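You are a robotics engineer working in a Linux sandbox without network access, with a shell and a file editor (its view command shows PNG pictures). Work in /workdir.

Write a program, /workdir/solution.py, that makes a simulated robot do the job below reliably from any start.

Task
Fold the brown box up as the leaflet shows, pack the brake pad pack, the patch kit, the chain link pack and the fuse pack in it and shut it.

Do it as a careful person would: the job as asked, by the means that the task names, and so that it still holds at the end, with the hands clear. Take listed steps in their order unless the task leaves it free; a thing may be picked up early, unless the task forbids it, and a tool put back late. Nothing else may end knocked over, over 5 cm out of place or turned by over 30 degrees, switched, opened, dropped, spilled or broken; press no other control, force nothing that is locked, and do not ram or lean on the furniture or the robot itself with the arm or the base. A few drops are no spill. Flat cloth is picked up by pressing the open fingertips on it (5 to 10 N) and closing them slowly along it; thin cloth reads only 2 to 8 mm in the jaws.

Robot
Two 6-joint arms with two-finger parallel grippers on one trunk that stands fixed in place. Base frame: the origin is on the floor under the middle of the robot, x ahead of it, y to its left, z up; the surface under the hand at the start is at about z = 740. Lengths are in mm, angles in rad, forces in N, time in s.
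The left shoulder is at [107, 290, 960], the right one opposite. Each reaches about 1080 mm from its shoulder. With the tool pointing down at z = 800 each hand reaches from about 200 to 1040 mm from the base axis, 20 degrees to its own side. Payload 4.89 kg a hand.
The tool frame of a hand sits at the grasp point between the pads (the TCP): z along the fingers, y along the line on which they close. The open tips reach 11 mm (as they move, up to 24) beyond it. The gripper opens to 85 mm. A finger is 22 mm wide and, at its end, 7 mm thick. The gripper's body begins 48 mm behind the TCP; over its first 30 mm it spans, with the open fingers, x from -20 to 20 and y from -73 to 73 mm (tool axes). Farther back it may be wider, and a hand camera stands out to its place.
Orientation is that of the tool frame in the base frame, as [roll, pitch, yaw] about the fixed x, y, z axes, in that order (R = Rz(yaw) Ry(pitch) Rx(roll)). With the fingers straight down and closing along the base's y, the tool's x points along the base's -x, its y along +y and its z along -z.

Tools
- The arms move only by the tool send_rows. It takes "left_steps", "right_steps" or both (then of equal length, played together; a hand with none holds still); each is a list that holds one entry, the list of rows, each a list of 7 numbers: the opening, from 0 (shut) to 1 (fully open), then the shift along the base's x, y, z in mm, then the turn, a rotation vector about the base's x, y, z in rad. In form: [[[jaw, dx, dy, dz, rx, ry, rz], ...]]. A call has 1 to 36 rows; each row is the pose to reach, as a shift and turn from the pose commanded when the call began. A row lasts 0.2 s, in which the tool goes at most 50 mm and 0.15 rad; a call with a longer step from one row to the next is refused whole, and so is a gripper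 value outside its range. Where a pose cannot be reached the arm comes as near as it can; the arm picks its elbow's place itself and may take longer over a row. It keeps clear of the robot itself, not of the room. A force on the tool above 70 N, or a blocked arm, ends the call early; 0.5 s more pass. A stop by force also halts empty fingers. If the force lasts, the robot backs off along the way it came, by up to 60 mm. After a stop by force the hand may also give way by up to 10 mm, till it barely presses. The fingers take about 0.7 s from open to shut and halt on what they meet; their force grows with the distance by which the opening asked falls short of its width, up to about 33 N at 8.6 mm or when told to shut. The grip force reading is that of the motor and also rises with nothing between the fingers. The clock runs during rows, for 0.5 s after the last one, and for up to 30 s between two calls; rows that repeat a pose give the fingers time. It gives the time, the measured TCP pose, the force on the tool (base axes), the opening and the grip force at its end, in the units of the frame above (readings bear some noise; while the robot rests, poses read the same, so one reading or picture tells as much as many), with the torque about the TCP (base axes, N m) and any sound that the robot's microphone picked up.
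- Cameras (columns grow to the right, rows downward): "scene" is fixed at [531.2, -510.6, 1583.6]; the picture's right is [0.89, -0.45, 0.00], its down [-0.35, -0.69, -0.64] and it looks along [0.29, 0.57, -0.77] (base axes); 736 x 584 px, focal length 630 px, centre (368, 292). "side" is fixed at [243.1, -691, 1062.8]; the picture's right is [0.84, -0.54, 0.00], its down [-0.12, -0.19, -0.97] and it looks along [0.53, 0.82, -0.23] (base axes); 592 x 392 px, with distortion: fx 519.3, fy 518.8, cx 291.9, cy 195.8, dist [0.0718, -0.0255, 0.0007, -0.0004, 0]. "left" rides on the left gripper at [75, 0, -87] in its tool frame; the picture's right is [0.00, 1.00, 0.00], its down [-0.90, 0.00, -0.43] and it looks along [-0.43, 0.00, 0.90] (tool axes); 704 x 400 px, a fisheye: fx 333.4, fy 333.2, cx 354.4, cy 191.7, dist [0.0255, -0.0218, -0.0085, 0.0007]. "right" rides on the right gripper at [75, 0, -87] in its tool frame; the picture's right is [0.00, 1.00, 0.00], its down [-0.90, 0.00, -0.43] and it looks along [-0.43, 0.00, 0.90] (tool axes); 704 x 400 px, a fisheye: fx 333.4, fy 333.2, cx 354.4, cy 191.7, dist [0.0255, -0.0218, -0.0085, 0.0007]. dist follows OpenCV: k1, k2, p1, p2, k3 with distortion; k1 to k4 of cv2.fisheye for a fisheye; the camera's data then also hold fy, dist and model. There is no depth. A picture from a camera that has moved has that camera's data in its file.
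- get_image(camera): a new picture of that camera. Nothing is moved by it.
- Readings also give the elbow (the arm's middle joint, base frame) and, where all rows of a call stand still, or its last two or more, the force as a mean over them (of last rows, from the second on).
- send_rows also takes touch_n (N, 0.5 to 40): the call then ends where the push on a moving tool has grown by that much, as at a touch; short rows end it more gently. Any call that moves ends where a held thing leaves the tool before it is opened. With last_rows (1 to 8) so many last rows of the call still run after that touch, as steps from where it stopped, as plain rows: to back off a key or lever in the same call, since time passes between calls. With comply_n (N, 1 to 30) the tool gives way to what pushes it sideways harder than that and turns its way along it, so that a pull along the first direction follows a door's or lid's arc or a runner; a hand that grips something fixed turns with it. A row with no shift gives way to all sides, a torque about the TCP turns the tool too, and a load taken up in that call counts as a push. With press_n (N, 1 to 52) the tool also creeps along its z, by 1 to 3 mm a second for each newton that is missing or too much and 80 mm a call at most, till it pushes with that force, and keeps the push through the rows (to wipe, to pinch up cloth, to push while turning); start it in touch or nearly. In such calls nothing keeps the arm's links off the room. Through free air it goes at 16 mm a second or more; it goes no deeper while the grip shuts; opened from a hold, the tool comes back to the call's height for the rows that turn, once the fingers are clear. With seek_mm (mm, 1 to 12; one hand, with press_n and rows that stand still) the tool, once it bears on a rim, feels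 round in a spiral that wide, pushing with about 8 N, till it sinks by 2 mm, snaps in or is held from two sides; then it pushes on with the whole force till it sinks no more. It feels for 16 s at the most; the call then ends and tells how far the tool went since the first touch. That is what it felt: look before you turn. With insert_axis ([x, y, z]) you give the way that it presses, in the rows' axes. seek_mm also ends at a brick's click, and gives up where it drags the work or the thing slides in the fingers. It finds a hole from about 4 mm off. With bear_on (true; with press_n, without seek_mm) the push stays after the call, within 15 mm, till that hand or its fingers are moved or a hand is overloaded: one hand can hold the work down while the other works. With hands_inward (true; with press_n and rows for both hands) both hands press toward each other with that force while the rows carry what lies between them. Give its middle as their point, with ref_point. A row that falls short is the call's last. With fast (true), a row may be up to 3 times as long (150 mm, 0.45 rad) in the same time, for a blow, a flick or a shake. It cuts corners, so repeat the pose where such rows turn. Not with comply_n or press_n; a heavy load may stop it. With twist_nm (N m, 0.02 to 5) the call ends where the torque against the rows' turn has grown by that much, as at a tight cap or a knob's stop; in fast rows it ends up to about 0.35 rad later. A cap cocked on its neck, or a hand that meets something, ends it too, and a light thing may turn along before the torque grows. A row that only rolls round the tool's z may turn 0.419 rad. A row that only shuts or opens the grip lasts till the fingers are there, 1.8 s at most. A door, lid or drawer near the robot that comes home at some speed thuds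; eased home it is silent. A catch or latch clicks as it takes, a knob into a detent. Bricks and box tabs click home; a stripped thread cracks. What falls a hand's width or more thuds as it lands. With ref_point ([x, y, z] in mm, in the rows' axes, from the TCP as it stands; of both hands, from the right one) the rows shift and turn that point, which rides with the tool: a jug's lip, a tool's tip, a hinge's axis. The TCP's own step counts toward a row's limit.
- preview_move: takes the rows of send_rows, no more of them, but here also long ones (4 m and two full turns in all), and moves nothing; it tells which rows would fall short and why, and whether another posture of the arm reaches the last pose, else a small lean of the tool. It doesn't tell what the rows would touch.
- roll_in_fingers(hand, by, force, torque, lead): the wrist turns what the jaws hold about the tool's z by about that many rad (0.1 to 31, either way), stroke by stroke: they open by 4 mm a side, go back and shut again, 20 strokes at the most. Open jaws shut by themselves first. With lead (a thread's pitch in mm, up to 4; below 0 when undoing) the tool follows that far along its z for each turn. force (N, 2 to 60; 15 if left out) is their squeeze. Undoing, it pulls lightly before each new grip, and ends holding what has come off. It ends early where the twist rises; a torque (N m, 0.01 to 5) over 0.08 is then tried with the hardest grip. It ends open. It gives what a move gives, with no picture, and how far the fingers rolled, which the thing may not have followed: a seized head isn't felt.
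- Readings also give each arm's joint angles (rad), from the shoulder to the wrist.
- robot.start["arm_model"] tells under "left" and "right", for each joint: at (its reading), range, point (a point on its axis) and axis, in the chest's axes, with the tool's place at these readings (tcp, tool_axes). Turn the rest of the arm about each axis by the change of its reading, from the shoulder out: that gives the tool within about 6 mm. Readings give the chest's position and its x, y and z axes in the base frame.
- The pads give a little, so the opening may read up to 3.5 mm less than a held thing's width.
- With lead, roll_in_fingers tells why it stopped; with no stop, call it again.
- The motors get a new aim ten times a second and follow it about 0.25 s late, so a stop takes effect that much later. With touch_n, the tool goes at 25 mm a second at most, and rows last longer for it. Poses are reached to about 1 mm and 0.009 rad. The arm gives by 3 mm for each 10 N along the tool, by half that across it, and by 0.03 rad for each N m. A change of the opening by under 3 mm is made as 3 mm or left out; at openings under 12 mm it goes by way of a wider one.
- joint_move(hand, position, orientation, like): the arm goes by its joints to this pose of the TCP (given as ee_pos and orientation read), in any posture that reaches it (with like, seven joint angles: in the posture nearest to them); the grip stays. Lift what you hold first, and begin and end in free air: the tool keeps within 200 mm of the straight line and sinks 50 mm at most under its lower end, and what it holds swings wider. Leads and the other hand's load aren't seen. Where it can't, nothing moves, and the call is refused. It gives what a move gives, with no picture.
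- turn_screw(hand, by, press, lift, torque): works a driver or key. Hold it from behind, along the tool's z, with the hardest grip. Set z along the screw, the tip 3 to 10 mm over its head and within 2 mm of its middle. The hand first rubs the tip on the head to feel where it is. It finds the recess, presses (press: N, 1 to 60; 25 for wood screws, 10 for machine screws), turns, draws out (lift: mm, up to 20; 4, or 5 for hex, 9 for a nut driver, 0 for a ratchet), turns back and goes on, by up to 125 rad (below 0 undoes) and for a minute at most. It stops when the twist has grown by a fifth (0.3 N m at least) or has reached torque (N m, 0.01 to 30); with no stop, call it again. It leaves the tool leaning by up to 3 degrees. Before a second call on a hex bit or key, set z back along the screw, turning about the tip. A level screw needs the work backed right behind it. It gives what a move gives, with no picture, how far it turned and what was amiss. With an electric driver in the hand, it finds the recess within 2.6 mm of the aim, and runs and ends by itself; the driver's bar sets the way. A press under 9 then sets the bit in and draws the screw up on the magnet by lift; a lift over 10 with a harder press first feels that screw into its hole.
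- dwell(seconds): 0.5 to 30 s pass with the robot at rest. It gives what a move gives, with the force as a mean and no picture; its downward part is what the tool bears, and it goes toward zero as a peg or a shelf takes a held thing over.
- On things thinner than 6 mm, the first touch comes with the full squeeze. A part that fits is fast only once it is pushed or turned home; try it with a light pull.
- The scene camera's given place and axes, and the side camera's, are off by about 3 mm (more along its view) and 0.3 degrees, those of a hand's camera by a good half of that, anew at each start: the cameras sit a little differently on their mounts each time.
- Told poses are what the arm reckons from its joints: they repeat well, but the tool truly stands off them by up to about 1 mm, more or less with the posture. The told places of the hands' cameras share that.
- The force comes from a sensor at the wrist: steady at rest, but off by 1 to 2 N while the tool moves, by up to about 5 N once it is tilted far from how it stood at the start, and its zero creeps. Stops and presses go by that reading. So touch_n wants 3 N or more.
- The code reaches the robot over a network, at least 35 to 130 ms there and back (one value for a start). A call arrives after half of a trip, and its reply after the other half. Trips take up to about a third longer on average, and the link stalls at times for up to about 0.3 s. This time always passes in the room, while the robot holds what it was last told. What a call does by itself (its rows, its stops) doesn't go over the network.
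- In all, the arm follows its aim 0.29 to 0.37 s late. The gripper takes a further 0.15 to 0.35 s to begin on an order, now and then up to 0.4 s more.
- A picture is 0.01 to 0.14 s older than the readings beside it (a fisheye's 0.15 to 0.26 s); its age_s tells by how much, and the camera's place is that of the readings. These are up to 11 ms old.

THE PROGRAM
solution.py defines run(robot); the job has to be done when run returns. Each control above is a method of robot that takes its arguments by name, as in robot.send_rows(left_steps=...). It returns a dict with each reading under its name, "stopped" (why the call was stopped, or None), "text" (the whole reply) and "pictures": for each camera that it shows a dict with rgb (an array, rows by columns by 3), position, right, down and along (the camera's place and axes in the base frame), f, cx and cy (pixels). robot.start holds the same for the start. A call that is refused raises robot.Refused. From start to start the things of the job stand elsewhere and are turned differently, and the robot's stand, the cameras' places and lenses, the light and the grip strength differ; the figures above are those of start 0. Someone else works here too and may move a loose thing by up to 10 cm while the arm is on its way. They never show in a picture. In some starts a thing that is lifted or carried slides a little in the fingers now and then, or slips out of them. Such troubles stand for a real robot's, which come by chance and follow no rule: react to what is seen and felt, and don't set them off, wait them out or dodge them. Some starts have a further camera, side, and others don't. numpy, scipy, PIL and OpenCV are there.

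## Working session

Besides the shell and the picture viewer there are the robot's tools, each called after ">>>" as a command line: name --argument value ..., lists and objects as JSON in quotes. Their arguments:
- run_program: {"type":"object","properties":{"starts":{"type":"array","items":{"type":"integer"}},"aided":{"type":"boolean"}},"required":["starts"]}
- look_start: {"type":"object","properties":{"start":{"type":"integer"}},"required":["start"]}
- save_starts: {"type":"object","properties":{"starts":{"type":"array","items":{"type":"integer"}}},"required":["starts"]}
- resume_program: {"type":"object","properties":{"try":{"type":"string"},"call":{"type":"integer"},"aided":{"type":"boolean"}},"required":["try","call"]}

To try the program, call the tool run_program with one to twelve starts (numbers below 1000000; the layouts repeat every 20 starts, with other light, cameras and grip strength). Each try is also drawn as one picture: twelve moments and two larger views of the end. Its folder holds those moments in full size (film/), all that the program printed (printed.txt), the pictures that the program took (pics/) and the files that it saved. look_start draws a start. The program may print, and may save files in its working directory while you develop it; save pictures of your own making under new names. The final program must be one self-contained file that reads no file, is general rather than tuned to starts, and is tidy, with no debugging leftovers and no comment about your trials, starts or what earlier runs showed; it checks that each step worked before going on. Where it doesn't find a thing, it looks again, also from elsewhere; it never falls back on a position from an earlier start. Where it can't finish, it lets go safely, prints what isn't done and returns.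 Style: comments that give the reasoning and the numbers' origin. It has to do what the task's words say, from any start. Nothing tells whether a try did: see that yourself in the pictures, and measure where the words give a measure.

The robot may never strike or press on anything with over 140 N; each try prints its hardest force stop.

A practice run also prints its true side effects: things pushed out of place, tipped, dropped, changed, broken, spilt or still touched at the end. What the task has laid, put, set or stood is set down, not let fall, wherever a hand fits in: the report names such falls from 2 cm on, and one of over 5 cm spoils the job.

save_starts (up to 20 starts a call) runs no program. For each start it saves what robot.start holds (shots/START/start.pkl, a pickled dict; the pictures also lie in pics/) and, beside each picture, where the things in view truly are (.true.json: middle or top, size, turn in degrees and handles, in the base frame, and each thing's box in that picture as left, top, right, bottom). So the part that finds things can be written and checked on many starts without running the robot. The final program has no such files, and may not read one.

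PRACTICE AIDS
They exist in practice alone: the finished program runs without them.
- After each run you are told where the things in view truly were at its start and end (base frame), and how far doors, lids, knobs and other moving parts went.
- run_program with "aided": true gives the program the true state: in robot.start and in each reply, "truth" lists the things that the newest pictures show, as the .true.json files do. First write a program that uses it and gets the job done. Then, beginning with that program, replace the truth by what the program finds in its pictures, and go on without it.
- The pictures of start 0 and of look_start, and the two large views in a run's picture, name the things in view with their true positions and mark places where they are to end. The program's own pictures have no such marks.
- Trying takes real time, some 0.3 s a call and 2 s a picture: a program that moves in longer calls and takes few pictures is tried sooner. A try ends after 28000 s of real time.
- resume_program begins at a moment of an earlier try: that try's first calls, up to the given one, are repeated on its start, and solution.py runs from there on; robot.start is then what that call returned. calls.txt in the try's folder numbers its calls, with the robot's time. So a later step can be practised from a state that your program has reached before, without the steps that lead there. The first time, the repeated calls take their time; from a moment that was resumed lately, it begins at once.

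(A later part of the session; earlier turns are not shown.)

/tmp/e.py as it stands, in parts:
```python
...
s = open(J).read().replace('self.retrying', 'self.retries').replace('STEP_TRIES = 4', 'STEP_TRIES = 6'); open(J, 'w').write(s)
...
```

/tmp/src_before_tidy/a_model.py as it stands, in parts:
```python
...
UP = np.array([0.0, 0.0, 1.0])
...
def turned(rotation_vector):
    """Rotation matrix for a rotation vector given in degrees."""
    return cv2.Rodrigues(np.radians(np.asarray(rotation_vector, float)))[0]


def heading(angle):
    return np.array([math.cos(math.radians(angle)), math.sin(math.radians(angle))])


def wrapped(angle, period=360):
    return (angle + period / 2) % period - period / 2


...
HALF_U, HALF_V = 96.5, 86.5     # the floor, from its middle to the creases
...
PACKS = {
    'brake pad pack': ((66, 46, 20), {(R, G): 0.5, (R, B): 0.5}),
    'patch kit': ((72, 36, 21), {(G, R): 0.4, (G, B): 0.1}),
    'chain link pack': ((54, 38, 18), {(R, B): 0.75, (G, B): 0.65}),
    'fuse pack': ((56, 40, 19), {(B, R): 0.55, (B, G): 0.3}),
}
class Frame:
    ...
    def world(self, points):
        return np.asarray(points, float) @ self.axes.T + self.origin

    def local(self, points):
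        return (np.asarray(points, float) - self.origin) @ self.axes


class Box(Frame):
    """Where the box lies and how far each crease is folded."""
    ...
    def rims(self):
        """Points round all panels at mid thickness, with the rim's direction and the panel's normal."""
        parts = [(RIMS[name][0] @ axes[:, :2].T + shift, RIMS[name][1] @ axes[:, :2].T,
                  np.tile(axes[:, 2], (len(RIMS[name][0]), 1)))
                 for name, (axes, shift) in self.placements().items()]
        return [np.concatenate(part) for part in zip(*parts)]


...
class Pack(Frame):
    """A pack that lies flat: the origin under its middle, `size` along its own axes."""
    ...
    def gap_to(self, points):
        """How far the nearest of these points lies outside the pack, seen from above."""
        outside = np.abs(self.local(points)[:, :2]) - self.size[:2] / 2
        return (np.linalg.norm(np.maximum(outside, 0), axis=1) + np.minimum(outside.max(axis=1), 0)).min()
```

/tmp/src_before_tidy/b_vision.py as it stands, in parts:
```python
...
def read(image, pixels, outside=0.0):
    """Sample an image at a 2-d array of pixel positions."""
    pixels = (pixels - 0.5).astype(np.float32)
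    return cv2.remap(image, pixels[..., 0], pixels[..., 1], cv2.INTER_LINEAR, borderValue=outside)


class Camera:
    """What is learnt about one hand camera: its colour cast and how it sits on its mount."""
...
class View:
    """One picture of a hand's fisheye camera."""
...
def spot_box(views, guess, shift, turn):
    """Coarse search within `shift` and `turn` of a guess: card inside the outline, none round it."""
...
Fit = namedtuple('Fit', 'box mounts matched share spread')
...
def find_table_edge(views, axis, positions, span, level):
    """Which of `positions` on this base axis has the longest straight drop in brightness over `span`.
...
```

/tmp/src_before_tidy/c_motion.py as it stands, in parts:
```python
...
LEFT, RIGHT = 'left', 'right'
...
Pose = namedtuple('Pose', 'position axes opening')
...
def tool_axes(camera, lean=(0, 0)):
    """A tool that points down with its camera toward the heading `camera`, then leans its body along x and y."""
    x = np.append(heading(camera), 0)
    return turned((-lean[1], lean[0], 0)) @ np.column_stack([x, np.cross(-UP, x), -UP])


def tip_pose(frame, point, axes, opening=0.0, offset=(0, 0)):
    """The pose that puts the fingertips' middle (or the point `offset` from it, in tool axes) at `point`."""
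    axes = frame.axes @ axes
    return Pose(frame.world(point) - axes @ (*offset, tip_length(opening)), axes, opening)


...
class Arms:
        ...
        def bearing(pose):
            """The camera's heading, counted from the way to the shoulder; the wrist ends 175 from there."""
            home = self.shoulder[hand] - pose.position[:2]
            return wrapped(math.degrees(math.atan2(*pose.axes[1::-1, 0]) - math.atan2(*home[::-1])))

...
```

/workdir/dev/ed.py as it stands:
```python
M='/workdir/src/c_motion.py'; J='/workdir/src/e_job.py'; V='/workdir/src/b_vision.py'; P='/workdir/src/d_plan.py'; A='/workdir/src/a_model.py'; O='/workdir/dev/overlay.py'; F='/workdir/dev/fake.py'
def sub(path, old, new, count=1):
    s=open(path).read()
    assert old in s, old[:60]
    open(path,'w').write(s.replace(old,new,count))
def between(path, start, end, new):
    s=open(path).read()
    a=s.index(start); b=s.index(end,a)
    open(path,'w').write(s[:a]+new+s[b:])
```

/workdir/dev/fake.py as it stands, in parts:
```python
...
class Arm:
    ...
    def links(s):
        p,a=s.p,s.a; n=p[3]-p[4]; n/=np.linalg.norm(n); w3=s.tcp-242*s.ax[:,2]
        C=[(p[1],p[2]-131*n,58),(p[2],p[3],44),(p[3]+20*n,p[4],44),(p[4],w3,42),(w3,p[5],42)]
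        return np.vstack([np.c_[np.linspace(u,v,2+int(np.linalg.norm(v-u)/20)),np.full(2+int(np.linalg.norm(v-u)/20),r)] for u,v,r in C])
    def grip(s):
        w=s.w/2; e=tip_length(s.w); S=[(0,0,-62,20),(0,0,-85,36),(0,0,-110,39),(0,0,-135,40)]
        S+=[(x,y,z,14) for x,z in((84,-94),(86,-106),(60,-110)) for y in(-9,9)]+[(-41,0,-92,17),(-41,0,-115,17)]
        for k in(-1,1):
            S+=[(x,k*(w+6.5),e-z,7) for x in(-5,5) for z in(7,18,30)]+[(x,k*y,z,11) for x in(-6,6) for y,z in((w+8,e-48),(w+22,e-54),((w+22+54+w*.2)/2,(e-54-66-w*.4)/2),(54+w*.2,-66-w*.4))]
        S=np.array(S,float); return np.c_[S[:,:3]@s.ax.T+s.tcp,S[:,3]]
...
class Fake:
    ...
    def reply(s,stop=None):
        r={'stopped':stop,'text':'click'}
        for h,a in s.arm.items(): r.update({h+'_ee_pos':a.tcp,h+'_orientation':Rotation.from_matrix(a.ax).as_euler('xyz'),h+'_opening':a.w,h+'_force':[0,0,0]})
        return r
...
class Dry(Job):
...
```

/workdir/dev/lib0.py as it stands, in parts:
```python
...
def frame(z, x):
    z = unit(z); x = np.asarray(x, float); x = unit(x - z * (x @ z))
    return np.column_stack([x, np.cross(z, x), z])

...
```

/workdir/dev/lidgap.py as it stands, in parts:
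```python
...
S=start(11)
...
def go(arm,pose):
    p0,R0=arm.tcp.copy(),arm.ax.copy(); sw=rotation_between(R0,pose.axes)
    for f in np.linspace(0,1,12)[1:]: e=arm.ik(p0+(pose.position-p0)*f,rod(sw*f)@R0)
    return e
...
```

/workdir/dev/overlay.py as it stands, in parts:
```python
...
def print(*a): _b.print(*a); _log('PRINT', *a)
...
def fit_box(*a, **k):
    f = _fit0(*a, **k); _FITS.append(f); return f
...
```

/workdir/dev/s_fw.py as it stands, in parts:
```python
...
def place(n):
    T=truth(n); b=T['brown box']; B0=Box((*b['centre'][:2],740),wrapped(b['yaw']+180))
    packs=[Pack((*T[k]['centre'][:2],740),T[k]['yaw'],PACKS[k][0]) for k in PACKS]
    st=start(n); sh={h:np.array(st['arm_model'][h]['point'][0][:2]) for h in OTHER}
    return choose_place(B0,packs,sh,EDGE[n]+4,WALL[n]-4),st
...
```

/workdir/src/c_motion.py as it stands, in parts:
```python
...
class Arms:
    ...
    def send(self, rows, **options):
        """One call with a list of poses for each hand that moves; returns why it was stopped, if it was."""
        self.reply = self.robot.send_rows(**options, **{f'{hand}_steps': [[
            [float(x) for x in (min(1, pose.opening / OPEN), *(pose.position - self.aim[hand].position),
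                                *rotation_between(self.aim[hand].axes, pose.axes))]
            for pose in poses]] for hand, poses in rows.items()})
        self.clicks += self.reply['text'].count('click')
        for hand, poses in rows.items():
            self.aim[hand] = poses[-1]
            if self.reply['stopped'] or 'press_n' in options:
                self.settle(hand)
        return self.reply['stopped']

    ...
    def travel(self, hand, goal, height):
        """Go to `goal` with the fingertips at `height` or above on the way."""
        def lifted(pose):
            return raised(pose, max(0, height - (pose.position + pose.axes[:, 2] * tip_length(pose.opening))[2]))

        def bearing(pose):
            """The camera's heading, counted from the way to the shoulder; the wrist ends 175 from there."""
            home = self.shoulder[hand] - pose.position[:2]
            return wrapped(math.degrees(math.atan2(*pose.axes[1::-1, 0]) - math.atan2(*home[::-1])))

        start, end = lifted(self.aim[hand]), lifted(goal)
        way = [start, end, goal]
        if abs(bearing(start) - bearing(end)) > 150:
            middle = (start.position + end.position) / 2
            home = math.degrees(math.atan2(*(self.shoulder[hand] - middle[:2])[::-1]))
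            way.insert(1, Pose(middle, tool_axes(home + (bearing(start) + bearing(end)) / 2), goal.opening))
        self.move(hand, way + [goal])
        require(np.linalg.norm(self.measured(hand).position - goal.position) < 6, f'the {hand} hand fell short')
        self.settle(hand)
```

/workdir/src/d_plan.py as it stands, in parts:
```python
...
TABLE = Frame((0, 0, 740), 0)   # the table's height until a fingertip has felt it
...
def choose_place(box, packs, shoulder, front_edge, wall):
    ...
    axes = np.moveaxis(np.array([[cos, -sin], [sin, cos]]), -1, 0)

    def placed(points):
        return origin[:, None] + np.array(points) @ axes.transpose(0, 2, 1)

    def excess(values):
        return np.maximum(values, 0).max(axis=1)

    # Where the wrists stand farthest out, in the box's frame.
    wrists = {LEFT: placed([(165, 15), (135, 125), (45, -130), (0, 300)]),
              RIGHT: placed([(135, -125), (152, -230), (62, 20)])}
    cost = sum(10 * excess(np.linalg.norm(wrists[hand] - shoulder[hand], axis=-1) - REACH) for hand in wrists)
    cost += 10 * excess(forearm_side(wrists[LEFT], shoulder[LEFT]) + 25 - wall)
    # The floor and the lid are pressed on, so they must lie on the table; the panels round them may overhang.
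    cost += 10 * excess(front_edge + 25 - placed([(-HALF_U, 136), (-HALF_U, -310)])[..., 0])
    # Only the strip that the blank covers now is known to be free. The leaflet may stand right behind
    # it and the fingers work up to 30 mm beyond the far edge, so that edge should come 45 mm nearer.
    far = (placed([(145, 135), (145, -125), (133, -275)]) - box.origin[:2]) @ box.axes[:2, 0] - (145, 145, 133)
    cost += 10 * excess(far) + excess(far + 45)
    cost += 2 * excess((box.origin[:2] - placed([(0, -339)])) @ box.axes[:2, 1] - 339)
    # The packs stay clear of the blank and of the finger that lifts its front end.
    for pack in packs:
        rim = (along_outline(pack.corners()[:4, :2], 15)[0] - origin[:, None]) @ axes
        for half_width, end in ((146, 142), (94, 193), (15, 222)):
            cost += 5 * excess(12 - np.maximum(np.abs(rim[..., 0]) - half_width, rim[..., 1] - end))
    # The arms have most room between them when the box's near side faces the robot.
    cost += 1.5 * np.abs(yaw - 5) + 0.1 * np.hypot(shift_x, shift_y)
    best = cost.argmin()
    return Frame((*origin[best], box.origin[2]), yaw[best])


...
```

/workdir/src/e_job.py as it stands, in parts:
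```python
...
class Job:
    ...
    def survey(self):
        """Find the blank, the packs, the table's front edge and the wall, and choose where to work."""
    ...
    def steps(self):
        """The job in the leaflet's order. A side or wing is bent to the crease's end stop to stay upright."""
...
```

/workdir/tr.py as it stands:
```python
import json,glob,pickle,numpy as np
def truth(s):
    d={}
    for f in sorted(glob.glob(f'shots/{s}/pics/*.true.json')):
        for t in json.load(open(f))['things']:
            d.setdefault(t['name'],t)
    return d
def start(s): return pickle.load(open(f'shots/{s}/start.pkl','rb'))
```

```bash
cd /workdir && cat > dev/edges.py <<'E'
import sys,glob,json,re; sys.path[:0]=['.','dev']
from PIL import Image
exec(''.join(open(f).read() for f in sorted(glob.glob('src/*.py'))))
EDGE=[525,375,425,525,375,325,430,330,525,375,325,525,425,525,430,480,375,480,425,325]
WALL=[600,600,650,600,700,650,700,650,650,600,700,650,650,600,600,600,700,600,600,600]
def load(f):
    d=json.load(open(f[:-4]+'.json')); d['rgb']=np.array(Image.open(f).convert('RGB')); return d
def first(r):
    fs=[f for f in sorted(glob.glob(r+'/pics/*.png')) if not f.split('/')[-1].startswith('000')][:2]
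    P=[load(f) for f in fs]
    return [View(p,Camera(p)) for p in P]
def one(r):
    n=int(r.split('start')[-1])%20; views=first(r)
    fit=fit_box(views, spot_box(views, Box(TABLE.world((650, 50, 0)), 0), 400, 180), {}, level=True); b=fit.box
    e,c=find_table_edge(views, 0, np.arange(b.origin[0] - 60, 200, -2.5),np.arange(-400, 560, 10.0), b.origin[2])
    w,cw=find_table_edge(views,1,np.arange(WALL[n]-100,900,2.5),np.arange(EDGE[n],EDGE[n]+500,10.),b.origin[2])
    return '%s n=%2d box %s share %.2f edge %.0f (true %d) c %.3f | wall %.0f (%d) c %.3f'%(r[5:],n,b.origin.round(),fit.share,e,EDGE[n],c,w+20,WALL[n],cw)
if __name__=='__main__':
    from multiprocessing import Pool
    for l in Pool(2).map(one,sorted(glob.glob('runs/041_*')+glob.glob('runs/043_*'))): print(l)
E
python3 dev/edges.py; python3 - <<'E'
from PIL import Image
M=Image.new('RGB',(1408,400))
for j,p in enumerate(['002_right','005_left']): M.paste(Image.open(f'/workdir/runs/043_start111/pics/{p}.png'),(704*j,0))
M.save('/tmp/e111.png')
E
```

```text
041_start100 n= 0 box [746.  77. 739.] share 0.92 edge 531 (true 525) c 0.120 | wall 600 (600) c 0.082
041_start101 n= 1 box [578.  65. 741.] share 0.74 edge 381 (true 375) c 0.100 | wall 595 (600) c 0.087
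041_start102 n= 2 box [580.  83. 740.] share 0.94 edge 425 (true 425) c 0.076 | wall 648 (650) c 0.075
041_start103 n= 3 box [684. 117. 738.] share 0.79 edge 534 (true 525) c 0.103 | wall 602 (600) c 0.069
041_start104 n= 4 box [546.  74. 739.] share 0.91 edge 379 (true 375) c 0.116 | wall 702 (700) c 0.072
041_start105 n= 5 box [538. 109. 739.] share 0.94 edge 331 (true 325) c 0.114 | wall 650 (650) c 0.084
041_start106 n= 6 box [583. 138. 736.] share 0.87 edge 431 (true 430) c 0.120 | wall 695 (700) c 0.080
041_start107 n= 7 box [441. 137. 744.] share 0.90 edge 326 (true 330) c 0.064 | wall 648 (650) c 0.087
041_start108 n= 8 box [803. 113. 739.] share 0.87 edge 533 (true 525) c 0.120 | wall 645 (650) c 0.073
041_start109 n= 9 box [570.   5. 739.] share 0.67 edge 383 (true 375) c 0.088 | wall 598 (600) c 0.084
043_start110 n=10 box [509. 112. 741.] share 0.88 edge 329 (true 325) c 0.119 | wall 700 (700) c 0.084
043_start111 n=11 box [706.  90. 738.] share 0.99 edge 523 (true 525) c 0.116 | wall 648 (650) c 0.074
043_start112 n=12 box [725. 106. 739.] share 0.96 edge 430 (true 425) c 0.117 | wall 642 (650) c 0.075
043_start113 n=13 box [709.   8. 737.] share 0.85 edge 531 (true 525) c 0.119 | wall 595 (600) c 0.078
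043_start114 n=14 box [586.  61. 739.] share 0.89 edge 433 (true 430) c 0.093 | wall 600 (600) c 0.083
043_start115 n=15 box [672.  11. 741.] share 0.86 edge 482 (true 480) c 0.118 | wall 595 (600) c 0.081
043_start116 n=16 box [499. 147. 737.] share 0.69 edge 376 (true 375) c 0.067 | wall 705 (700) c 0.078
043_start117 n=17 box [706.  34. 739.] share 0.68 edge 481 (true 480) c 0.119 | wall 598 (600) c 0.072
043_start118 n=18 box [593.  41. 737.] share 0.91 edge 431 (true 425) c 0.119 | wall 598 (600) c 0.089
043_start119 n=19 box [481.  27. 740.] share 0.83 edge 329 (true 325) c 0.089 | wall 592 (600) c 0.088
```

View /tmp/e111.png

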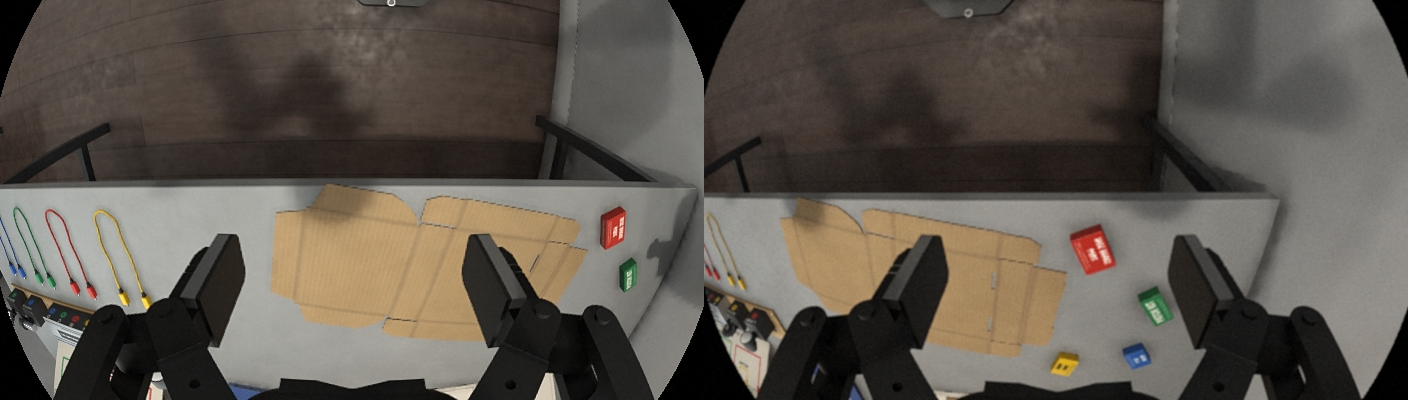

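```bash
cd /workdir && cat > dev/plans.py <<'E'
import sys; sys.path[:0]=['.','dev']
from edges import *
from tr import truth,start
def one(r):
    n=int(r.split('start')[-1])%20; views=first(r); S=start(n)
    class Rb: start=S
    j=Job(Rb); it=iter(views); j.picture=lambda h:next(it); j.arms.travel=lambda *a:None
    try: j.survey()
    except StopIteration: return r+' needs more views '+str(list(j.packs))
    T=truth(n)
    return '%s n=%2d box %s %.0f -> %s %.0f wall %.0f pack errs %s'%(r[5:],n,j.box.origin[:2].round(),j.box.yaw,j.place.origin[:2].round(),j.place.yaw,j.wall,[round(math.dist(j.packs[k].origin[:2],T[k]['centre'][:2])) for k in PACKS])
if __name__=='__main__':
    from multiprocessing import Pool
    for l in Pool(2).map(one,sorted(glob.glob('runs/041_*')+glob.glob('runs/043_*'))): print(l)
E
python3 dev/plans.py; python3 dev/fake.py $(seq 0 19) | grep from
```

```text
041_start100 n= 0 box [746.  77.] 6 -> [676.  67.] 2 wall 602 pack errs [1, 2, 4, 3]
041_start101 n= 1 box [578.  65.] -15 -> [508.  85.] 1 wall 592 pack errs [3, 3, 3, 2]
041_start102 n= 2 box [580.  83.] -12 -> [530. 103.] -0 wall 646 pack errs [1, 0, 3, 1]
runs/041_start103 needs more views ['brake pad pack', 'chain link pack', 'fuse pack']
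041_start104 n= 4 box [546.  74.] 9 -> [506.  54.] 1 wall 703 pack errs [7, 9, 3, 1]
041_start105 n= 5 box [538. 109.] -3 -> [468. 119.] 1 wall 648 pack errs [3, 4, 5, 3]
041_start106 n= 6 box [583. 138.] -0 -> [563. 108.] -0 wall 696 pack errs [2, 5, 2, 7]
041_start107 n= 7 box [441. 137.] -1 -> [441. 137.] -1 wall 650 pack errs [7, 8, 7, 2]
041_start108 n= 8 box [803. 113.] 7 -> [693. 103.] 7 wall 643 pack errs [4, 1, 1, 1]
041_start109 n= 9 box [570.   5.] -29 -> [490.  85.] -1 wall 601 pack errs [5, 4, 3, 5]
043_start110 n=10 box [509. 112.] -7 -> [469. 142.] -3 wall 699 pack errs [3, 3, 1, 2]
043_start111 n=11 box [706.  90.] -11 -> [686. 100.] -7 wall 646 pack errs [1, 2, 1, 1]
043_start112 n=12 box [725. 106.] -12 -> [605. 126.] 4 wall 642 pack errs [1, 3, 3, 3]
043_start113 n=13 box [709.   8.] 13 -> [669.  -2.] 5 wall 594 pack errs [6, 1, 4, 4]
043_start114 n=14 box [586.  61.] 28 -> [556.   1.] 0 wall 598 pack errs [1, 1, 2, 1]
043_start115 n=15 box [672.  11.] -0 -> [612.  21.] 4 wall 594 pack errs [2, 2, 4, 3]
043_start116 n=16 box [499. 147.] 3 -> [499. 147.] 3 wall 705 pack errs [2, 3, 11, 12]
043_start117 n=17 box [706.  34.] 19 -> [636.  14.] 7 wall 598 pack errs [7, 3, 6, 7]
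043_start118 n=18 box [593.  41.] 7 -> [563.  41.] 3 wall 598 pack errs [2, 5, 1, 3]
043_start119 n=19 box [481.  27.] 36 -> [451. -53.] -0 wall 593 pack errs [0, 1, 1, 2]
 0 from [745.  79.] 7 to [675.  69.] -1 edge 525  t=704 calls 258 pics 55
 3 from [681. 115.] 10 to [661.  95.] 2 edge 525  t=707 calls 258 pics 55
 1 from [581.  67.] -15 to [521.  77.] -3 edge 375  t=683 calls 248 pics 53
 4 from [545.  73.] 9 to [505.  53.] 1 edge 375  t=664 calls 238 pics 51
 2 from [582.  84.] -12 to [532.  94.] 0 edge 425  t=662 calls 238 pics 51
 5 from [540. 109.] -3 to [460. 119.] 1 edge 325  t=660 calls 238 pics 51
 6 from [582. 141.] 0 to [562. 111.] 0 edge 430  t=684 calls 248 pics 53
 9 from [571.   4.] -29 to [491.  84.] -1 edge 375  t=681 calls 248 pics 53
 7 from [446. 136.] -1 to [446. 136.] -1 edge 330  t=661 calls 238 pics 51
10 from [509. 112.] -7 to [469. 132.] -3 edge 325  t=702 calls 258 pics 55
 8 from [801. 115.] 6 to [691. 105.] 6 edge 525  t=689 calls 248 pics 53
11 from [707.  91.] -11 to [667.  91.] -3 edge 525  t=660 calls 238 pics 51
12 from [724. 109.] -12 to [604. 129.] 4 edge 425  t=660 calls 238 pics 51
15 from [672.  13.] 0 to [622.  13.] 0 edge 480  t=687 calls 248 pics 53
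13 from [708.   9.] 13 to [668.  -1.] 5 edge 525  t=687 calls 248 pics 53
16 from [499. 146.] 3 to [499. 146.] 3 edge 375  t=683 calls 248 pics 53
14 from [586.  60.] 28 to [556.   0.] 0 edge 430  t=685 calls 248 pics 53
17 from [709.  34.] 19 to [639.  14.] 7 edge 480  t=690 calls 248 pics 53
18 from [593.  42.] 7 to [573.  42.] 7 edge 425  t=679 calls 248 pics 53
19 from [484.  29.] 36 to [454. -51.] 0 edge 325  t=667 calls 238 pics 51
```

```bash
cd /workdir && cat > dev/synth.py <<'E'
"""dry run on made-up layouts drawn from the ranges of the known ones: python3 dev/synth.py N"""
import sys,pickle; sys.path[:0]=['.','dev']; N=int(sys.argv[1]) if sys.argv[1:] else 0; sys.argv=sys.argv[:1]
import fake; from fake import *
def overhang(B,edge): return edge-B.rims()[0][:,0].min()
def make(seed):
    r=np.random.default_rng(seed)
    while True:
        edge=r.choice([325,375,425,480,525]); wall=r.choice([600,600,650,700])
        B=Box((edge+r.uniform(115,300),r.uniform(0,150),740),r.uniform(-30,36))
        if B.origin[0]>805 or overhang(B,edge)>OVER or B.rims()[0][:,0].max()-edge>500: continue
        P={}
        for k in PACKS:
            for _ in range(200):
                p=Pack((edge+r.uniform(55,440),r.uniform(200,wall-105),740),r.uniform(-180,180),PACKS[k][0])
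                loc=B.local(p.origin)
                if p.gap_to(B.rims()[0])>14 and loc[1]>150 and (abs(loc[0])>146 or loc[1]>200) and all(math.dist(p.origin,q.origin)>78 for q in P.values()) and p.origin[0]<950: P[k]=p; break
        if len(P)==4: return edge,wall,B,P
OVER=35
def dry2(seed,drift=18,lay=None):
    edge,wall,B0,P=lay or make(seed)
    F=Fake(0); fake.WALL[0]=wall; F.pics=0; j=F.job=Dry(F); j.packs=dict(P)
    fake.spot_box=lambda v,g,*a:g; fake.fit_box=lambda v,g,*a,**k:Fit(j.box or B0,{},999,1,0)
    fake.find_table_edge=lambda v,ax,*a:((edge+4,wall-24)[ax],1)
    for st in j.steps():
        F.tag=st[0]; j.folds_before=j.box and j.box.folds
        try: st[1](*st[2:])
        except Trouble as t: F.log.setdefault(F.tag,{})['trouble']=(-1,str(t)); break
        if st[0]=='fold the near side': j.box=Box(j.box.origin+(drift,0,0),j.box.yaw,j.box.folds)
    return 'edge %d wall %d from %s %.0f to %s %.0f'%(edge,wall,B0.origin[:2].round(),B0.yaw,j.place.origin[:2].round(),j.place.yaw),F.log
if __name__=='__main__':
    from multiprocessing import Pool
    res=Pool(2).map(dry2,range(N)); pickle.dump(res,open('/tmp/synth.pkl','wb'))
    LIM={'trouble':0,'ik':-2,'links':35,'grip':8,'wall':5,'low':80,'elbow':12,'lim':2}; bad=set()
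    for tag in res[0][1]:
        for k,lim in LIM.items():
            vals=sorted((log[tag][k][0],n) for n,(_,log) in enumerate(res) if k in log.get(tag,{}))
            vals=[v for v in vals if v[0]<lim]
            if vals: print('%-28s %-5s (%d)'%(tag,k,len(vals)),' '.join('%d:%.0f'%(n,v) for v,n in vals[:7]),res[vals[0][1]][1][tag][k][1]); bad|={n for v,n in vals[:3]}
    for n in sorted(bad): print(n,res[n][0])
E
python3 - <<'E'
import sys; sys.path[:0]=['.','dev']
from synth import *
print([ (round(overhang(B,EDGE[n])),round(B.rims()[0][:,0].max()-EDGE[n]),round(min(Pack((*T[k]['centre'][:2],740),T[k]['yaw'],PACKS[k][0]).gap_to(B.rims()[0]) for k in PACKS))) for n in range(20) for T in [truth(n)] for B in [Box((*T['brown box']['centre'][:2],740),wrapped(T['brown box']['yaw']+180))]])
E
time python3 dev/synth.py 200
```

```text
[(-63, 385, 16), (-7, 376, 35), (30, 322, 20), (6, 334, 30), (-9, 344, 24), (-65, 365, 38), (-6, 298, 10), (31, 263, 75), (-121, 437, 44), (52, 382, 49), (-19, 341, 42), (1, 346, 30), (-112, 464, 48), (-16, 374, 59), (29, 401, 21), (-46, 338, 51), (26, 274, 48), (-54, 443, 33), (-11, 333, 32), (32, 427, 43)]
fold the near side           links (5) 112:11 40:14 175:24 122:29 140:33 [[45, -4, 18], [-71, -10, 42]]
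latch the inner wall         links (15) 22:24 153:29 66:30 50:30 73:31 99:32 41:32 [[-53, 83, 45], [66, 76, 69]]
latch the inner wall         wall  (2) 112:-9 40:4 [[-53, 171, 128], [0, -38, 17]]
fold the near wing           links (3) 112:18 40:20 175:30 [[40, -225, 18], [-72, -230, 39]]
raise the lid                ik    (14) 175:-462 140:-459 4:-449 40:-444 138:-416 146:-395 112:-359 [[0, 20, 18], [-97, -167, 129]]
raise the lid                links (10) 93:-69 52:-69 4:-56 28:-56 89:-53 146:-53 138:-52 [[0, 20, 18], [-93, -81, 108]]
raise the lid                grip  (8) 86:-38 28:-14 89:-12 146:-5 138:-5 140:-5 52:5 [[0, 20, 18], [-157, -173, 8]]
raise the lid                low   (8) 112:-148 40:-145 4:-143 138:-143 140:-143 146:-143 175:-143 [[0, 20, 18], [-49, -255, 102]]
raise the lid                elbow (17) 4:2 13:2 28:2 40:2 52:2 86:2 89:2 [[0, 20, 18], [-93, -105, 104]]
raise the lid                lim   (7) 4:0 40:0 112:0 138:0 140:0 146:0 175:0 [[0, 20, 18], [-115, -146, 85]]
pack the brake pad pack      low   (7) 146:-45 112:-36 40:-29 175:-15 140:-12 138:-10 4:-4 [[-40, 190, 181], [-93, -388, 85]]
pack the patch kit           wall  (1) 29:-3 [[257, 335, 135], [-20, -290, 281]]
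pack the patch kit           low   (7) 146:-45 112:-36 40:-29 175:-15 140:-12 138:-10 4:-4 [[-38, -30, 151], [-93, -388, 85]]
pack the chain link pack     wall  (1) 169:-8 [[223, 360, 135], [-21, -290, 281]]
pack the chain link pack     low   (7) 146:-45 112:-36 40:-29 175:-15 140:-12 138:-10 4:-4 [[38, 37, 151], [-93, -388, 85]]
pack the fuse pack           low   (7) 146:-45 112:-36 40:-29 175:-15 140:-12 138:-10 4:-4 [[-38, 37, 151], [-93, -388, 85]]
check the contents           low   (7) 146:-45 112:-36 40:-29 175:-15 140:-12 138:-10 4:-4 [[38, -30, 151], [-93, -388, 85]]
shut the lid                 ik    (1) 146:-15 [[-40, 190, 181], [-99, -391, 262]]
shut the lid                 low   (7) 146:-45 112:-36 40:-29 175:-15 140:-12 138:-10 4:-4 [[0, 0, 191], [-93, -388, 85]]
shut the lid                 lim   (3) 140:0 146:0 138:1 [[-40, 190, 181], [-87, -390, 269]]
4 edge 480 wall 700 from [690. 146.] -25 to [610. 196.] -1
13 edge 525 wall 700 from [798. 122.] -13 to [658. 142.] 3
22 edge 480 wall 600 from [632.  13.] 13 to [632.  13.] 13
28 edge 480 wall 700 from [759. 115.] -28 to [629. 155.] -4
29 edge 525 wall 600 from [734.  78.] -12 to [654.  98.] -0
40 edge 425 wall 650 from [668. 141.] -26 to [658. 171.] -22
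52 edge 525 wall 650 from [746.  78.] -30 to [646. 158.] 2
66 edge 525 wall 700 from [768.  11.] 11 to [708.  31.] 7
86 edge 525 wall 650 from [672.  92.] -5 to [662. 142.] -1
89 edge 525 wall 650 from [782. 110.] -29 to [662. 140.] -1
93 edge 525 wall 700 from [740.  69.] -1 to [710.  79.] -5
112 edge 325 wall 600 from [596. 120.] -29 to [596. 130.] -29
138 edge 525 wall 700 from [750.  97.] -19 to [670. 137.] -3
140 edge 480 wall 650 from [710. 106.] -15 to [670. 136.] -11
146 edge 525 wall 700 from [710.  64.] -8 to [670. 134.] -4
153 edge 480 wall 700 from [696.  17.] 27 to [626. -33.] 7
169 edge 525 wall 600 from [781.  69.] 17 to [711.  59.] 5
175 edge 480 wall 650 from [692.  11.] -27 to [702. 111.] -19
real	4m10.632s
user	8m14.654s
sys	0m0.524s
```

```bash
cd /workdir && cat > dev/fitreach.py <<'E'
import sys; sys.path[:0]=['.','dev']
from lidgap import *
sh=np.array(S['arm_model']['right']['point'][0][:2]); print(sh, np.round(S['arm_model']['right']['point'],0).tolist())
def elbow(x,y,yaw):
    B=Box((x,y,740),yaw); Rr=Arm(S['arm_model']['right']); Rr.w=3
    for angle in (0,30,60,80,88,92,96):
        lean=.4*angle
        e=go(Rr,tip_pose(B,(-45,-HALF_V-212.7*heading(angle)[0]+15.5*heading(lean)[1],1.5+212.7*heading(angle)[1]+15.5*heading(lean)[0]),tool_axes(180,(0,lean))))
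        if e>1: return -1
    return Rr.q[2]
D=[]
for y in (0,60,120,180):
    for yaw in (-20,-5,10):
        lo,hi=450,850
        for _ in range(8):
            m=(lo+hi)/2
            if elbow(m,y,yaw)>.12: lo=m
            else: hi=m
        D.append((lo,y,yaw))
print(np.round(D))
for fix in (None,915):
    f=lambda p:[np.linalg.norm(Box((x,y,740),yaw).world((p[0],p[1],0))[:2]-sh)-(fix or p[2]) for x,y,yaw in D]
    r=least_squares(f,(0,100,900)); print(r.x.round(),np.round(r.fun))
E
python3 dev/fitreach.py
```

```text
{'range': [[-2.97, 2.97], [-1.66, 1.95], [0.0, 0.0], [0.03, 2.86], [-1.15, 4.76], [-2.97, 2.97], [-3.05, 3.05]]}
[  60. -420.] [[60.0, -420.0, 0.0], [5.0, -294.0, 0.0], [5.0, -294.0, 0.0], [224.0, -340.0, 384.0], [563.0, -192.0, 255.0], [512.0, -75.0, 255.0], [604.0, -35.0, 155.0]]
[[744.   0. -20.]
 [791.   0.  -5.]
 [842.   0.  10.]
 [688.  60. -20.]
 [734.  60.  -5.]
 [791.  60.  10.]
 [619. 120. -20.]
 [669. 120.  -5.]
 [727. 120.  10.]
 [534. 180. -20.]
 [584. 180.  -5.]
 [648. 180.  10.]]
[-56. 152. 897.] [ 0.  0. -0.  0. -0.  0. -0.  0. -0.  0. -0. -0.]
[-45. 167. 900.] [ 1.  1. -1.  0.  0. -0. -1.  1. -0. -1. -0.  0.]
```

```bash
cd /workdir && cat > dev/gapmap.py <<'E'
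import sys; sys.path[:0]=['.','dev']
from synth import *
def one(p):
    x,y,yaw=p; B0=Box((x,y,740),yaw)
    F=Fake(0); fake.WALL[0]=700; F.pics=0; j=F.job=Dry(F); j.box=B0; j.place=B0; j.wall=700
    fake.spot_box=lambda v,g,*a:g; fake.fit_box=lambda v,g,*a,**k:Fit(j.box,{},999,1,0)
    for st in j.steps()[3:15]:
        F.tag=st[0]; j.folds_before=j.box.folds; st[1](*st[2:])
    g={t:d['links'][0] for t,d in F.log.items()}; t=min(g,key=g.get)
    return '%3.0f%s'%(g[t],t.split()[0][0]+t.split()[-2][0]+t.split()[-1][0])
if __name__=='__main__':
    from multiprocessing import Pool
    yaws=(-20,-12,-6,0,6,12,18); P=Pool(2); print('          ',yaws)
    for xy in ((470,-50),(470,140),(570,0),(570,130),(680,0),(680,100)):
        print(xy,P.map(one,[(*xy,a) for a in yaws]))
    print('real',P.map(one,[(650,13,10),(683,-4,8),(708,102,-7),(464,-50,2),(700,100,7)]))
E
python3 dev/gapmap.py
```

```text
           (-20, -12, -6, 0, 6, 12, 18)
(470, -50) [' 50fnw', ' 50fnw', ' 50fnw', ' 46liw', ' 37liw', ' 29liw', ' 21liw']
(470, 140) [' 22fns', ' 34fns', ' 42fns', ' 50fnw', ' 50fnw', ' 50liw', ' 41liw']
(570, 0) [' 41fns', ' 50fnw', ' 50fnw', ' 45liw', ' 37liw', ' 28liw', ' 20liw']
(570, 130) [' 22fns', ' 34fns', ' 43fns', ' 50fnw', ' 50fnw', ' 41liw', ' 32liw']
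(680, 0) [' 37fns', ' 50fns', ' 49liw', ' 40liw', ' 31liw', ' 23liw', ' 15liw']
(680, 100) [' 25fns', ' 37fns', ' 46fns', ' 50fnw', ' 41liw', ' 32liw', ' 24liw']
real [' 28liw', ' 28liw', ' 44fns', ' 43liw', ' 38liw']
```

```bash
cd /workdir && PYTHONPATH=dev python3 - <<'E'
from ed import *
sub(P,"""    # Where the wrists stand farthest out, in the box's frame.
    wrists = {LEFT: placed([(165, 15), (135, 125), (45, -130), (0, 300)]),
              RIGHT: placed([(135, -125), (152, -230), (62, 20)])}
""","""    # Where the wrists stand farthest out, in the box's frame. The right one's last place is at the end of
    # hauling the lid up; it is put farther out by the reach that its height takes (arm model).
    wrists = {LEFT: placed([(165, 15), (135, 125), (45, -130), (0, 300)]),
              RIGHT: placed([(135, -125), (152, -230), (62, 20), (-40, 168)])}
""")
sub(P,"""    # The arms have most room between them when the box's near side faces the robot.
    cost += 1.5 * np.abs(yaw - 5) + 0.1 * np.hypot(shift_x, shift_y)
""","""    # The arms have most room between them when the box's near side faces the robot. By the arm model the
    # wrists stay 30 mm apart within 12 degrees of the best turn, which grows as the box lies farther left.
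    cost += 8 * np.maximum(np.abs(yaw - (0.07 * origin[:, 1] - 6)) - 12, 0)
    cost += 1.5 * np.abs(yaw - 5) + 0.1 * np.hypot(shift_x, shift_y)
""")
E
python3 dev/plans.py; time python3 dev/synth.py 200
```

```text
041_start100 n= 0 box [746.  77.] 6 -> [676.  67.] 2 wall 602 pack errs [1, 2, 4, 3]
041_start101 n= 1 box [578.  65.] -15 -> [508.  85.] 1 wall 592 pack errs [3, 3, 3, 2]
041_start102 n= 2 box [580.  83.] -12 -> [530. 103.] -0 wall 646 pack errs [1, 0, 3, 1]
runs/041_start103 needs more views ['brake pad pack', 'chain link pack', 'fuse pack']
041_start104 n= 4 box [546.  74.] 9 -> [506.  54.] 1 wall 703 pack errs [7, 9, 3, 1]
041_start105 n= 5 box [538. 109.] -3 -> [468. 119.] 1 wall 648 pack errs [3, 4, 5, 3]
041_start106 n= 6 box [583. 138.] -0 -> [563. 108.] -0 wall 696 pack errs [2, 5, 2, 7]
041_start107 n= 7 box [441. 137.] -1 -> [441. 137.] -1 wall 650 pack errs [7, 8, 7, 2]
041_start108 n= 8 box [803. 113.] 7 -> [673. 103.] 7 wall 643 pack errs [4, 1, 1, 1]
041_start109 n= 9 box [570.   5.] -29 -> [490.  85.] -1 wall 601 pack errs [5, 4, 3, 5]
043_start110 n=10 box [509. 112.] -7 -> [469. 142.] -3 wall 699 pack errs [3, 3, 1, 2]
043_start111 n=11 box [706.  90.] -11 -> [666.  80.] -3 wall 646 pack errs [1, 2, 1, 1]
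043_start112 n=12 box [725. 106.] -12 -> [605. 126.] 4 wall 642 pack errs [1, 3, 3, 3]
043_start113 n=13 box [709.   8.] 13 -> [669.  -2.] 5 wall 594 pack errs [6, 1, 4, 4]
043_start114 n=14 box [586.  61.] 28 -> [556.   1.] 0 wall 598 pack errs [1, 1, 2, 1]
043_start115 n=15 box [672.  11.] -0 -> [612.  21.] 4 wall 594 pack errs [2, 2, 4, 3]
043_start116 n=16 box [499. 147.] 3 -> [499. 147.] 3 wall 705 pack errs [2, 3, 11, 12]
043_start117 n=17 box [706.  34.] 19 -> [636.  14.] 7 wall 598 pack errs [7, 3, 6, 7]
043_start118 n=18 box [593.  41.] 7 -> [563.  41.] 3 wall 598 pack errs [2, 5, 1, 3]
043_start119 n=19 box [481.  27.] 36 -> [451. -53.] -0 wall 593 pack errs [0, 1, 1, 2]
fold the near side           links (1) 122:34 [[45, -4, 18], [-71, -10, 42]]
latch the inner wall         links (13) 66:30 50:30 73:31 99:32 41:32 63:32 91:33 [[-53, 83, 45], [66, 76, 69]]
pack the patch kit           wall  (1) 29:-3 [[257, 335, 135], [-20, -290, 281]]
pack the chain link pack     wall  (1) 169:-8 [[223, 360, 135], [-21, -290, 281]]
29 edge 525 wall 600 from [734.  78.] -12 to [654.  98.] -0
50 edge 525 wall 600 from [760.  10.] 7 to [700.  20.] 7
66 edge 525 wall 700 from [768.  11.] 11 to [708.  31.] 7
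73 edge 525 wall 600 from [696.  40.] 35 to [666. -40.] 3
122 edge 325 wall 700 from [534. 116.] -25 to [464. 216.] -1
169 edge 525 wall 600 from [781.  69.] 17 to [711.  59.] 5
real	4m19.638s
user	8m29.564s
sys	0m0.533s
```

```bash
cd /workdir && cat > /tmp/w.py <<'E'
import sys; sys.path[:0]=['.','dev']
from synth import *
_n=Fake.note
def note(s,k,v):
    if k=='wall' and v<16 and s.tag.startswith('pack'):
        a=s.arm['left']; l,g=a.links(),a.grip()
        st=[]; f=sys._getframe(2)
        while f: st.append(f.f_code.co_name); f=f.f_back
        print(s.tag,round(v),a.tcp.round(),'z',a.ax[:,2].round(2),'cam',round(math.degrees(math.atan2(a.ax[1,0],a.ax[0,0]))),'links',round((l[:,1]+l[:,3]).max()),'grip',round((g[:,1]+g[:,3]).max()),[x for x in st if x in('pick','put','carry','look_down_on','travel','rise','grasp')])
    _n(s,k,v)
Fake.note=note
for seed in (29,169):
    e,w,B,P=make(seed); print({k:(p.origin[:2].round().tolist(),round(p.yaw)) for k,p in P.items()}); dry2(seed)
E
python3 /tmp/w.py | cut -c1-220
```

```text
{'brake pad pack': ([883.0, 382.0], 174), 'patch kit': ([947.0, 478.0], -64), 'chain link pack': ([799.0, 416.0], -163), 'fuse pack': ([642.0, 394.0], -95)}
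pack the patch kit 14 [928. 411. 882.] z [ 0.  0. -1.] cam 138 links 586 grip 489 ['travel', 'travel', 'pick']
pack the patch kit 11 [929. 415. 881.] z [ 0.  0. -1.] cam 131 links 589 grip 500 ['travel', 'travel', 'pick']
pack the patch kit 7 [929. 419. 880.] z [ 0.  0. -1.] cam 124 links 593 grip 509 ['travel', 'travel', 'pick']
pack the patch kit 4 [930. 423. 878.] z [ 0.  0. -1.] cam 117 links 596 grip 518 ['travel', 'travel', 'pick']
pack the patch kit 0 [931. 427. 877.] z [ 0.  0. -1.] cam 110 links 600 grip 525 ['travel', 'travel', 'pick']
pack the patch kit -3 [932. 431. 875.] z [ 0.  0. -1.] cam 103 links 603 grip 531 ['travel', 'travel', 'pick']
pack the patch kit 5 [932. 435. 874.] z [ 0.03  0.05 -1.  ] cam 97 links 595 grip 529 ['travel', 'travel', 'pick']
pack the patch kit 13 [933. 438. 872.] z [ 0.07  0.11 -0.99] cam 91 links 587 grip 527 ['travel', 'travel', 'pick']
{'brake pad pack': ([855.0, 404.0], -143), 'patch kit': ([931.0, 293.0], 7), 'chain link pack': ([926.0, 489.0], -145), 'fuse pack': ([718.0, 462.0], -120)}
pack the chain link pack 13 [922. 412. 883.] z [ 0.  0. -1.] cam 144 links 587 grip 484 ['travel', 'travel', 'pick']
pack the chain link pack 9 [922. 417. 882.] z [-0.  0. -1.] cam 136 links 591 grip 497 ['travel', 'travel', 'pick']
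pack the chain link pack 5 [922. 422. 880.] z [-0.  0. -1.] cam 129 links 595 grip 508 ['travel', 'travel', 'pick']
pack the chain link pack 1 [922. 427. 878.] z [-0.  0. -1.] cam 122 links 599 grip 519 ['travel', 'travel', 'pick']
pack the chain link pack -3 [921. 432. 877.] z [-0.  0. -1.] cam 115 links 603 grip 527 ['travel', 'travel', 'pick']
pack the chain link pack -8 [921. 436. 875.] z [-0.  0. -1.] cam 107 links 608 grip 535 ['travel', 'travel', 'pick']
pack the chain link pack 2 [921. 441. 874.] z [ 0.03  0.06 -1.  ] cam 101 links 598 grip 534 ['travel', 'travel', 'pick']
pack the chain link pack 10 [921. 445. 872.] z [ 0.06  0.12 -0.99] cam 95 links 590 grip 532 ['travel', 'travel', 'pick']
```

```bash
cd /workdir && grep -h -o -i "[a-z]* hand [a-z ,]*\(out of reach\|as far as\)[^:]*: row [0-9]* ([^;)]*" runs/*/log.txt runs/*/printed.txt 2>/dev/null | sed 's/[0-9]\+/N/g' | sort | uniq -c | sort -rn | head; PYTHONPATH=dev python3 - <<'E'
from ed import *
sub(M,"""            way.insert(1, Pose(middle, tool_axes(home + (bearing(start) + bearing(end)) / 2), goal.opening))
""","""            # Halfway round it has half the lean, which keeps the wrist between its two places.
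            lean = turned(np.degrees(np.cross(-UP, start.axes[:, 2] + end.axes[:, 2]) / 2))
            way.insert(1, Pose(middle, lean @ tool_axes(home + (bearing(start) + bearing(end)) / 2), goal.opening))
""")
sub(M,"""            if self.reply['stopped'] or 'press_n' in options:
""","""            if self.reply['stopped'] or 'press_n' in options or 'out of reach' in self.reply['text']:
""")
E
sed -i 's/default_rng(seed)/default_rng(seed)/' dev/synth.py; python3 /tmp/w.py | cut -c1-200; python3 dev/fake.py; time python3 dev/synth.py 360
```

```text
      1 right hand out of reach, approached as far as the arm can: row N (row N: joint N at its end (N is at the shoulder
{'brake pad pack': ([883.0, 382.0], 174), 'patch kit': ([947.0, 478.0], -64), 'chain link pack': ([799.0, 416.0], -163), 'fuse pack': ([642.0, 394.0], -95)}
{'brake pad pack': ([855.0, 404.0], -143), 'patch kit': ([931.0, 293.0], 7), 'chain link pack': ([926.0, 489.0], -145), 'fuse pack': ([718.0, 462.0], -120)}
find the blank               wall  16:11 15:14 
fold the near side           links 10:49 [[45, -4, 18], [-71, -10, 42]]
fold the far side            grip  10:18 7:18 11:18 0:18 16:18 5:18 [[71, 10, 42], [-49, -30, 18]]
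latch the inner wall         links 17:33 13:33 18:40 8:42 15:44 14:46 [[-53, 82, 44], [66, 76, 69]]
latch the inner wall         grip  7:15 16:15 11:15 10:15 0:15 5:15 [[-53, 82, 45], [58, 52, 137]]
fold the near wing           links 14:50 1:50 8:50 11:50 4:50 17:50 [[40, -225, 18], [-72, -230, 39]]
fold the near wing           grip  12:15 6:15 2:15 16:15 1:15 9:15 [[40, -225, 18], [-75, -230, 27]]
fold the near wing           lim   19:5 [[40, -225, 18], [-152, -230, 24]]
fold the far wing            grip  14:15 4:15 18:15 17:15 15:15 9:15 [[-22, -180, 18], [75, -228, 27]]
fold the flap                grip  19:14 17:14 18:14 14:14 15:14 8:14 [[0, -166, 18], [0, -282, 27]]
shut the lid                 wall  3:14 [[0, 141, 88], [0, -58, 73]]
fold the near side           links (1) 122:34 [[45, -4, 18], [-71, -10, 42]]
latch the inner wall         links (25) 66:30 50:30 312:31 269:31 73:31 315:32 287:32 [[-53, 83, 45], [66, 76, 69]]
50 edge 525 wall 600 from [760.  10.] 7 to [700.  20.] 7
66 edge 525 wall 700 from [768.  11.] 11 to [708.  31.] 7
122 edge 325 wall 700 from [534. 116.] -25 to [464. 216.] -1
312 edge 525 wall 650 from [687.   2.] 10 to [667.   2.] 6
real	6m2.283s
user	11m58.829s
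sys	0m0.546s
```

```bash
cd /workdir && ./mk final && cp solution.py /tmp/final_v2.py && awk 'length>120' solution.py | wc -l && diff /tmp/final_v1.py solution.py
```

```text
0
567c567
<             if self.reply['stopped'] or 'press_n' in options:
---
>             if self.reply['stopped'] or 'press_n' in options or 'out of reach' in self.reply['text']:
620c620,622
<             way.insert(1, Pose(middle, tool_axes(home + (bearing(start) + bearing(end)) / 2), goal.opening))
---
>             # Halfway round it has half the lean, which keeps the wrist between its two places.
>             lean = turned(np.degrees(np.cross(-UP, start.axes[:, 2] + end.axes[:, 2]) / 2))
>             way.insert(1, Pose(middle, lean @ tool_axes(home + (bearing(start) + bearing(end)) / 2), goal.opening))
661c663,664
<     # Where the wrists stand farthest out, in the box's frame.
---
>     # Where the wrists stand farthest out, in the box's frame. The right one's last place is at the end of
>     # hauling the lid up; it is put farther out by the reach that its height takes (arm model).
663c666
<               RIGHT: placed([(135, -125), (152, -230), (62, 20)])}
---
>               RIGHT: placed([(135, -125), (152, -230), (62, 20), (-40, 168)])}
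678c681,683
<     # The arms have most room between them when the box's near side faces the robot.
---
>     # The arms have most room between them when the box's near side faces the robot. By the arm model the
>     # wrists stay 30 mm apart within 12 degrees of the best turn, which grows as the box lies farther left.
>     cost += 8 * np.maximum(np.abs(yaw - (0.07 * origin[:, 1] - 6)) - 12, 0)
```

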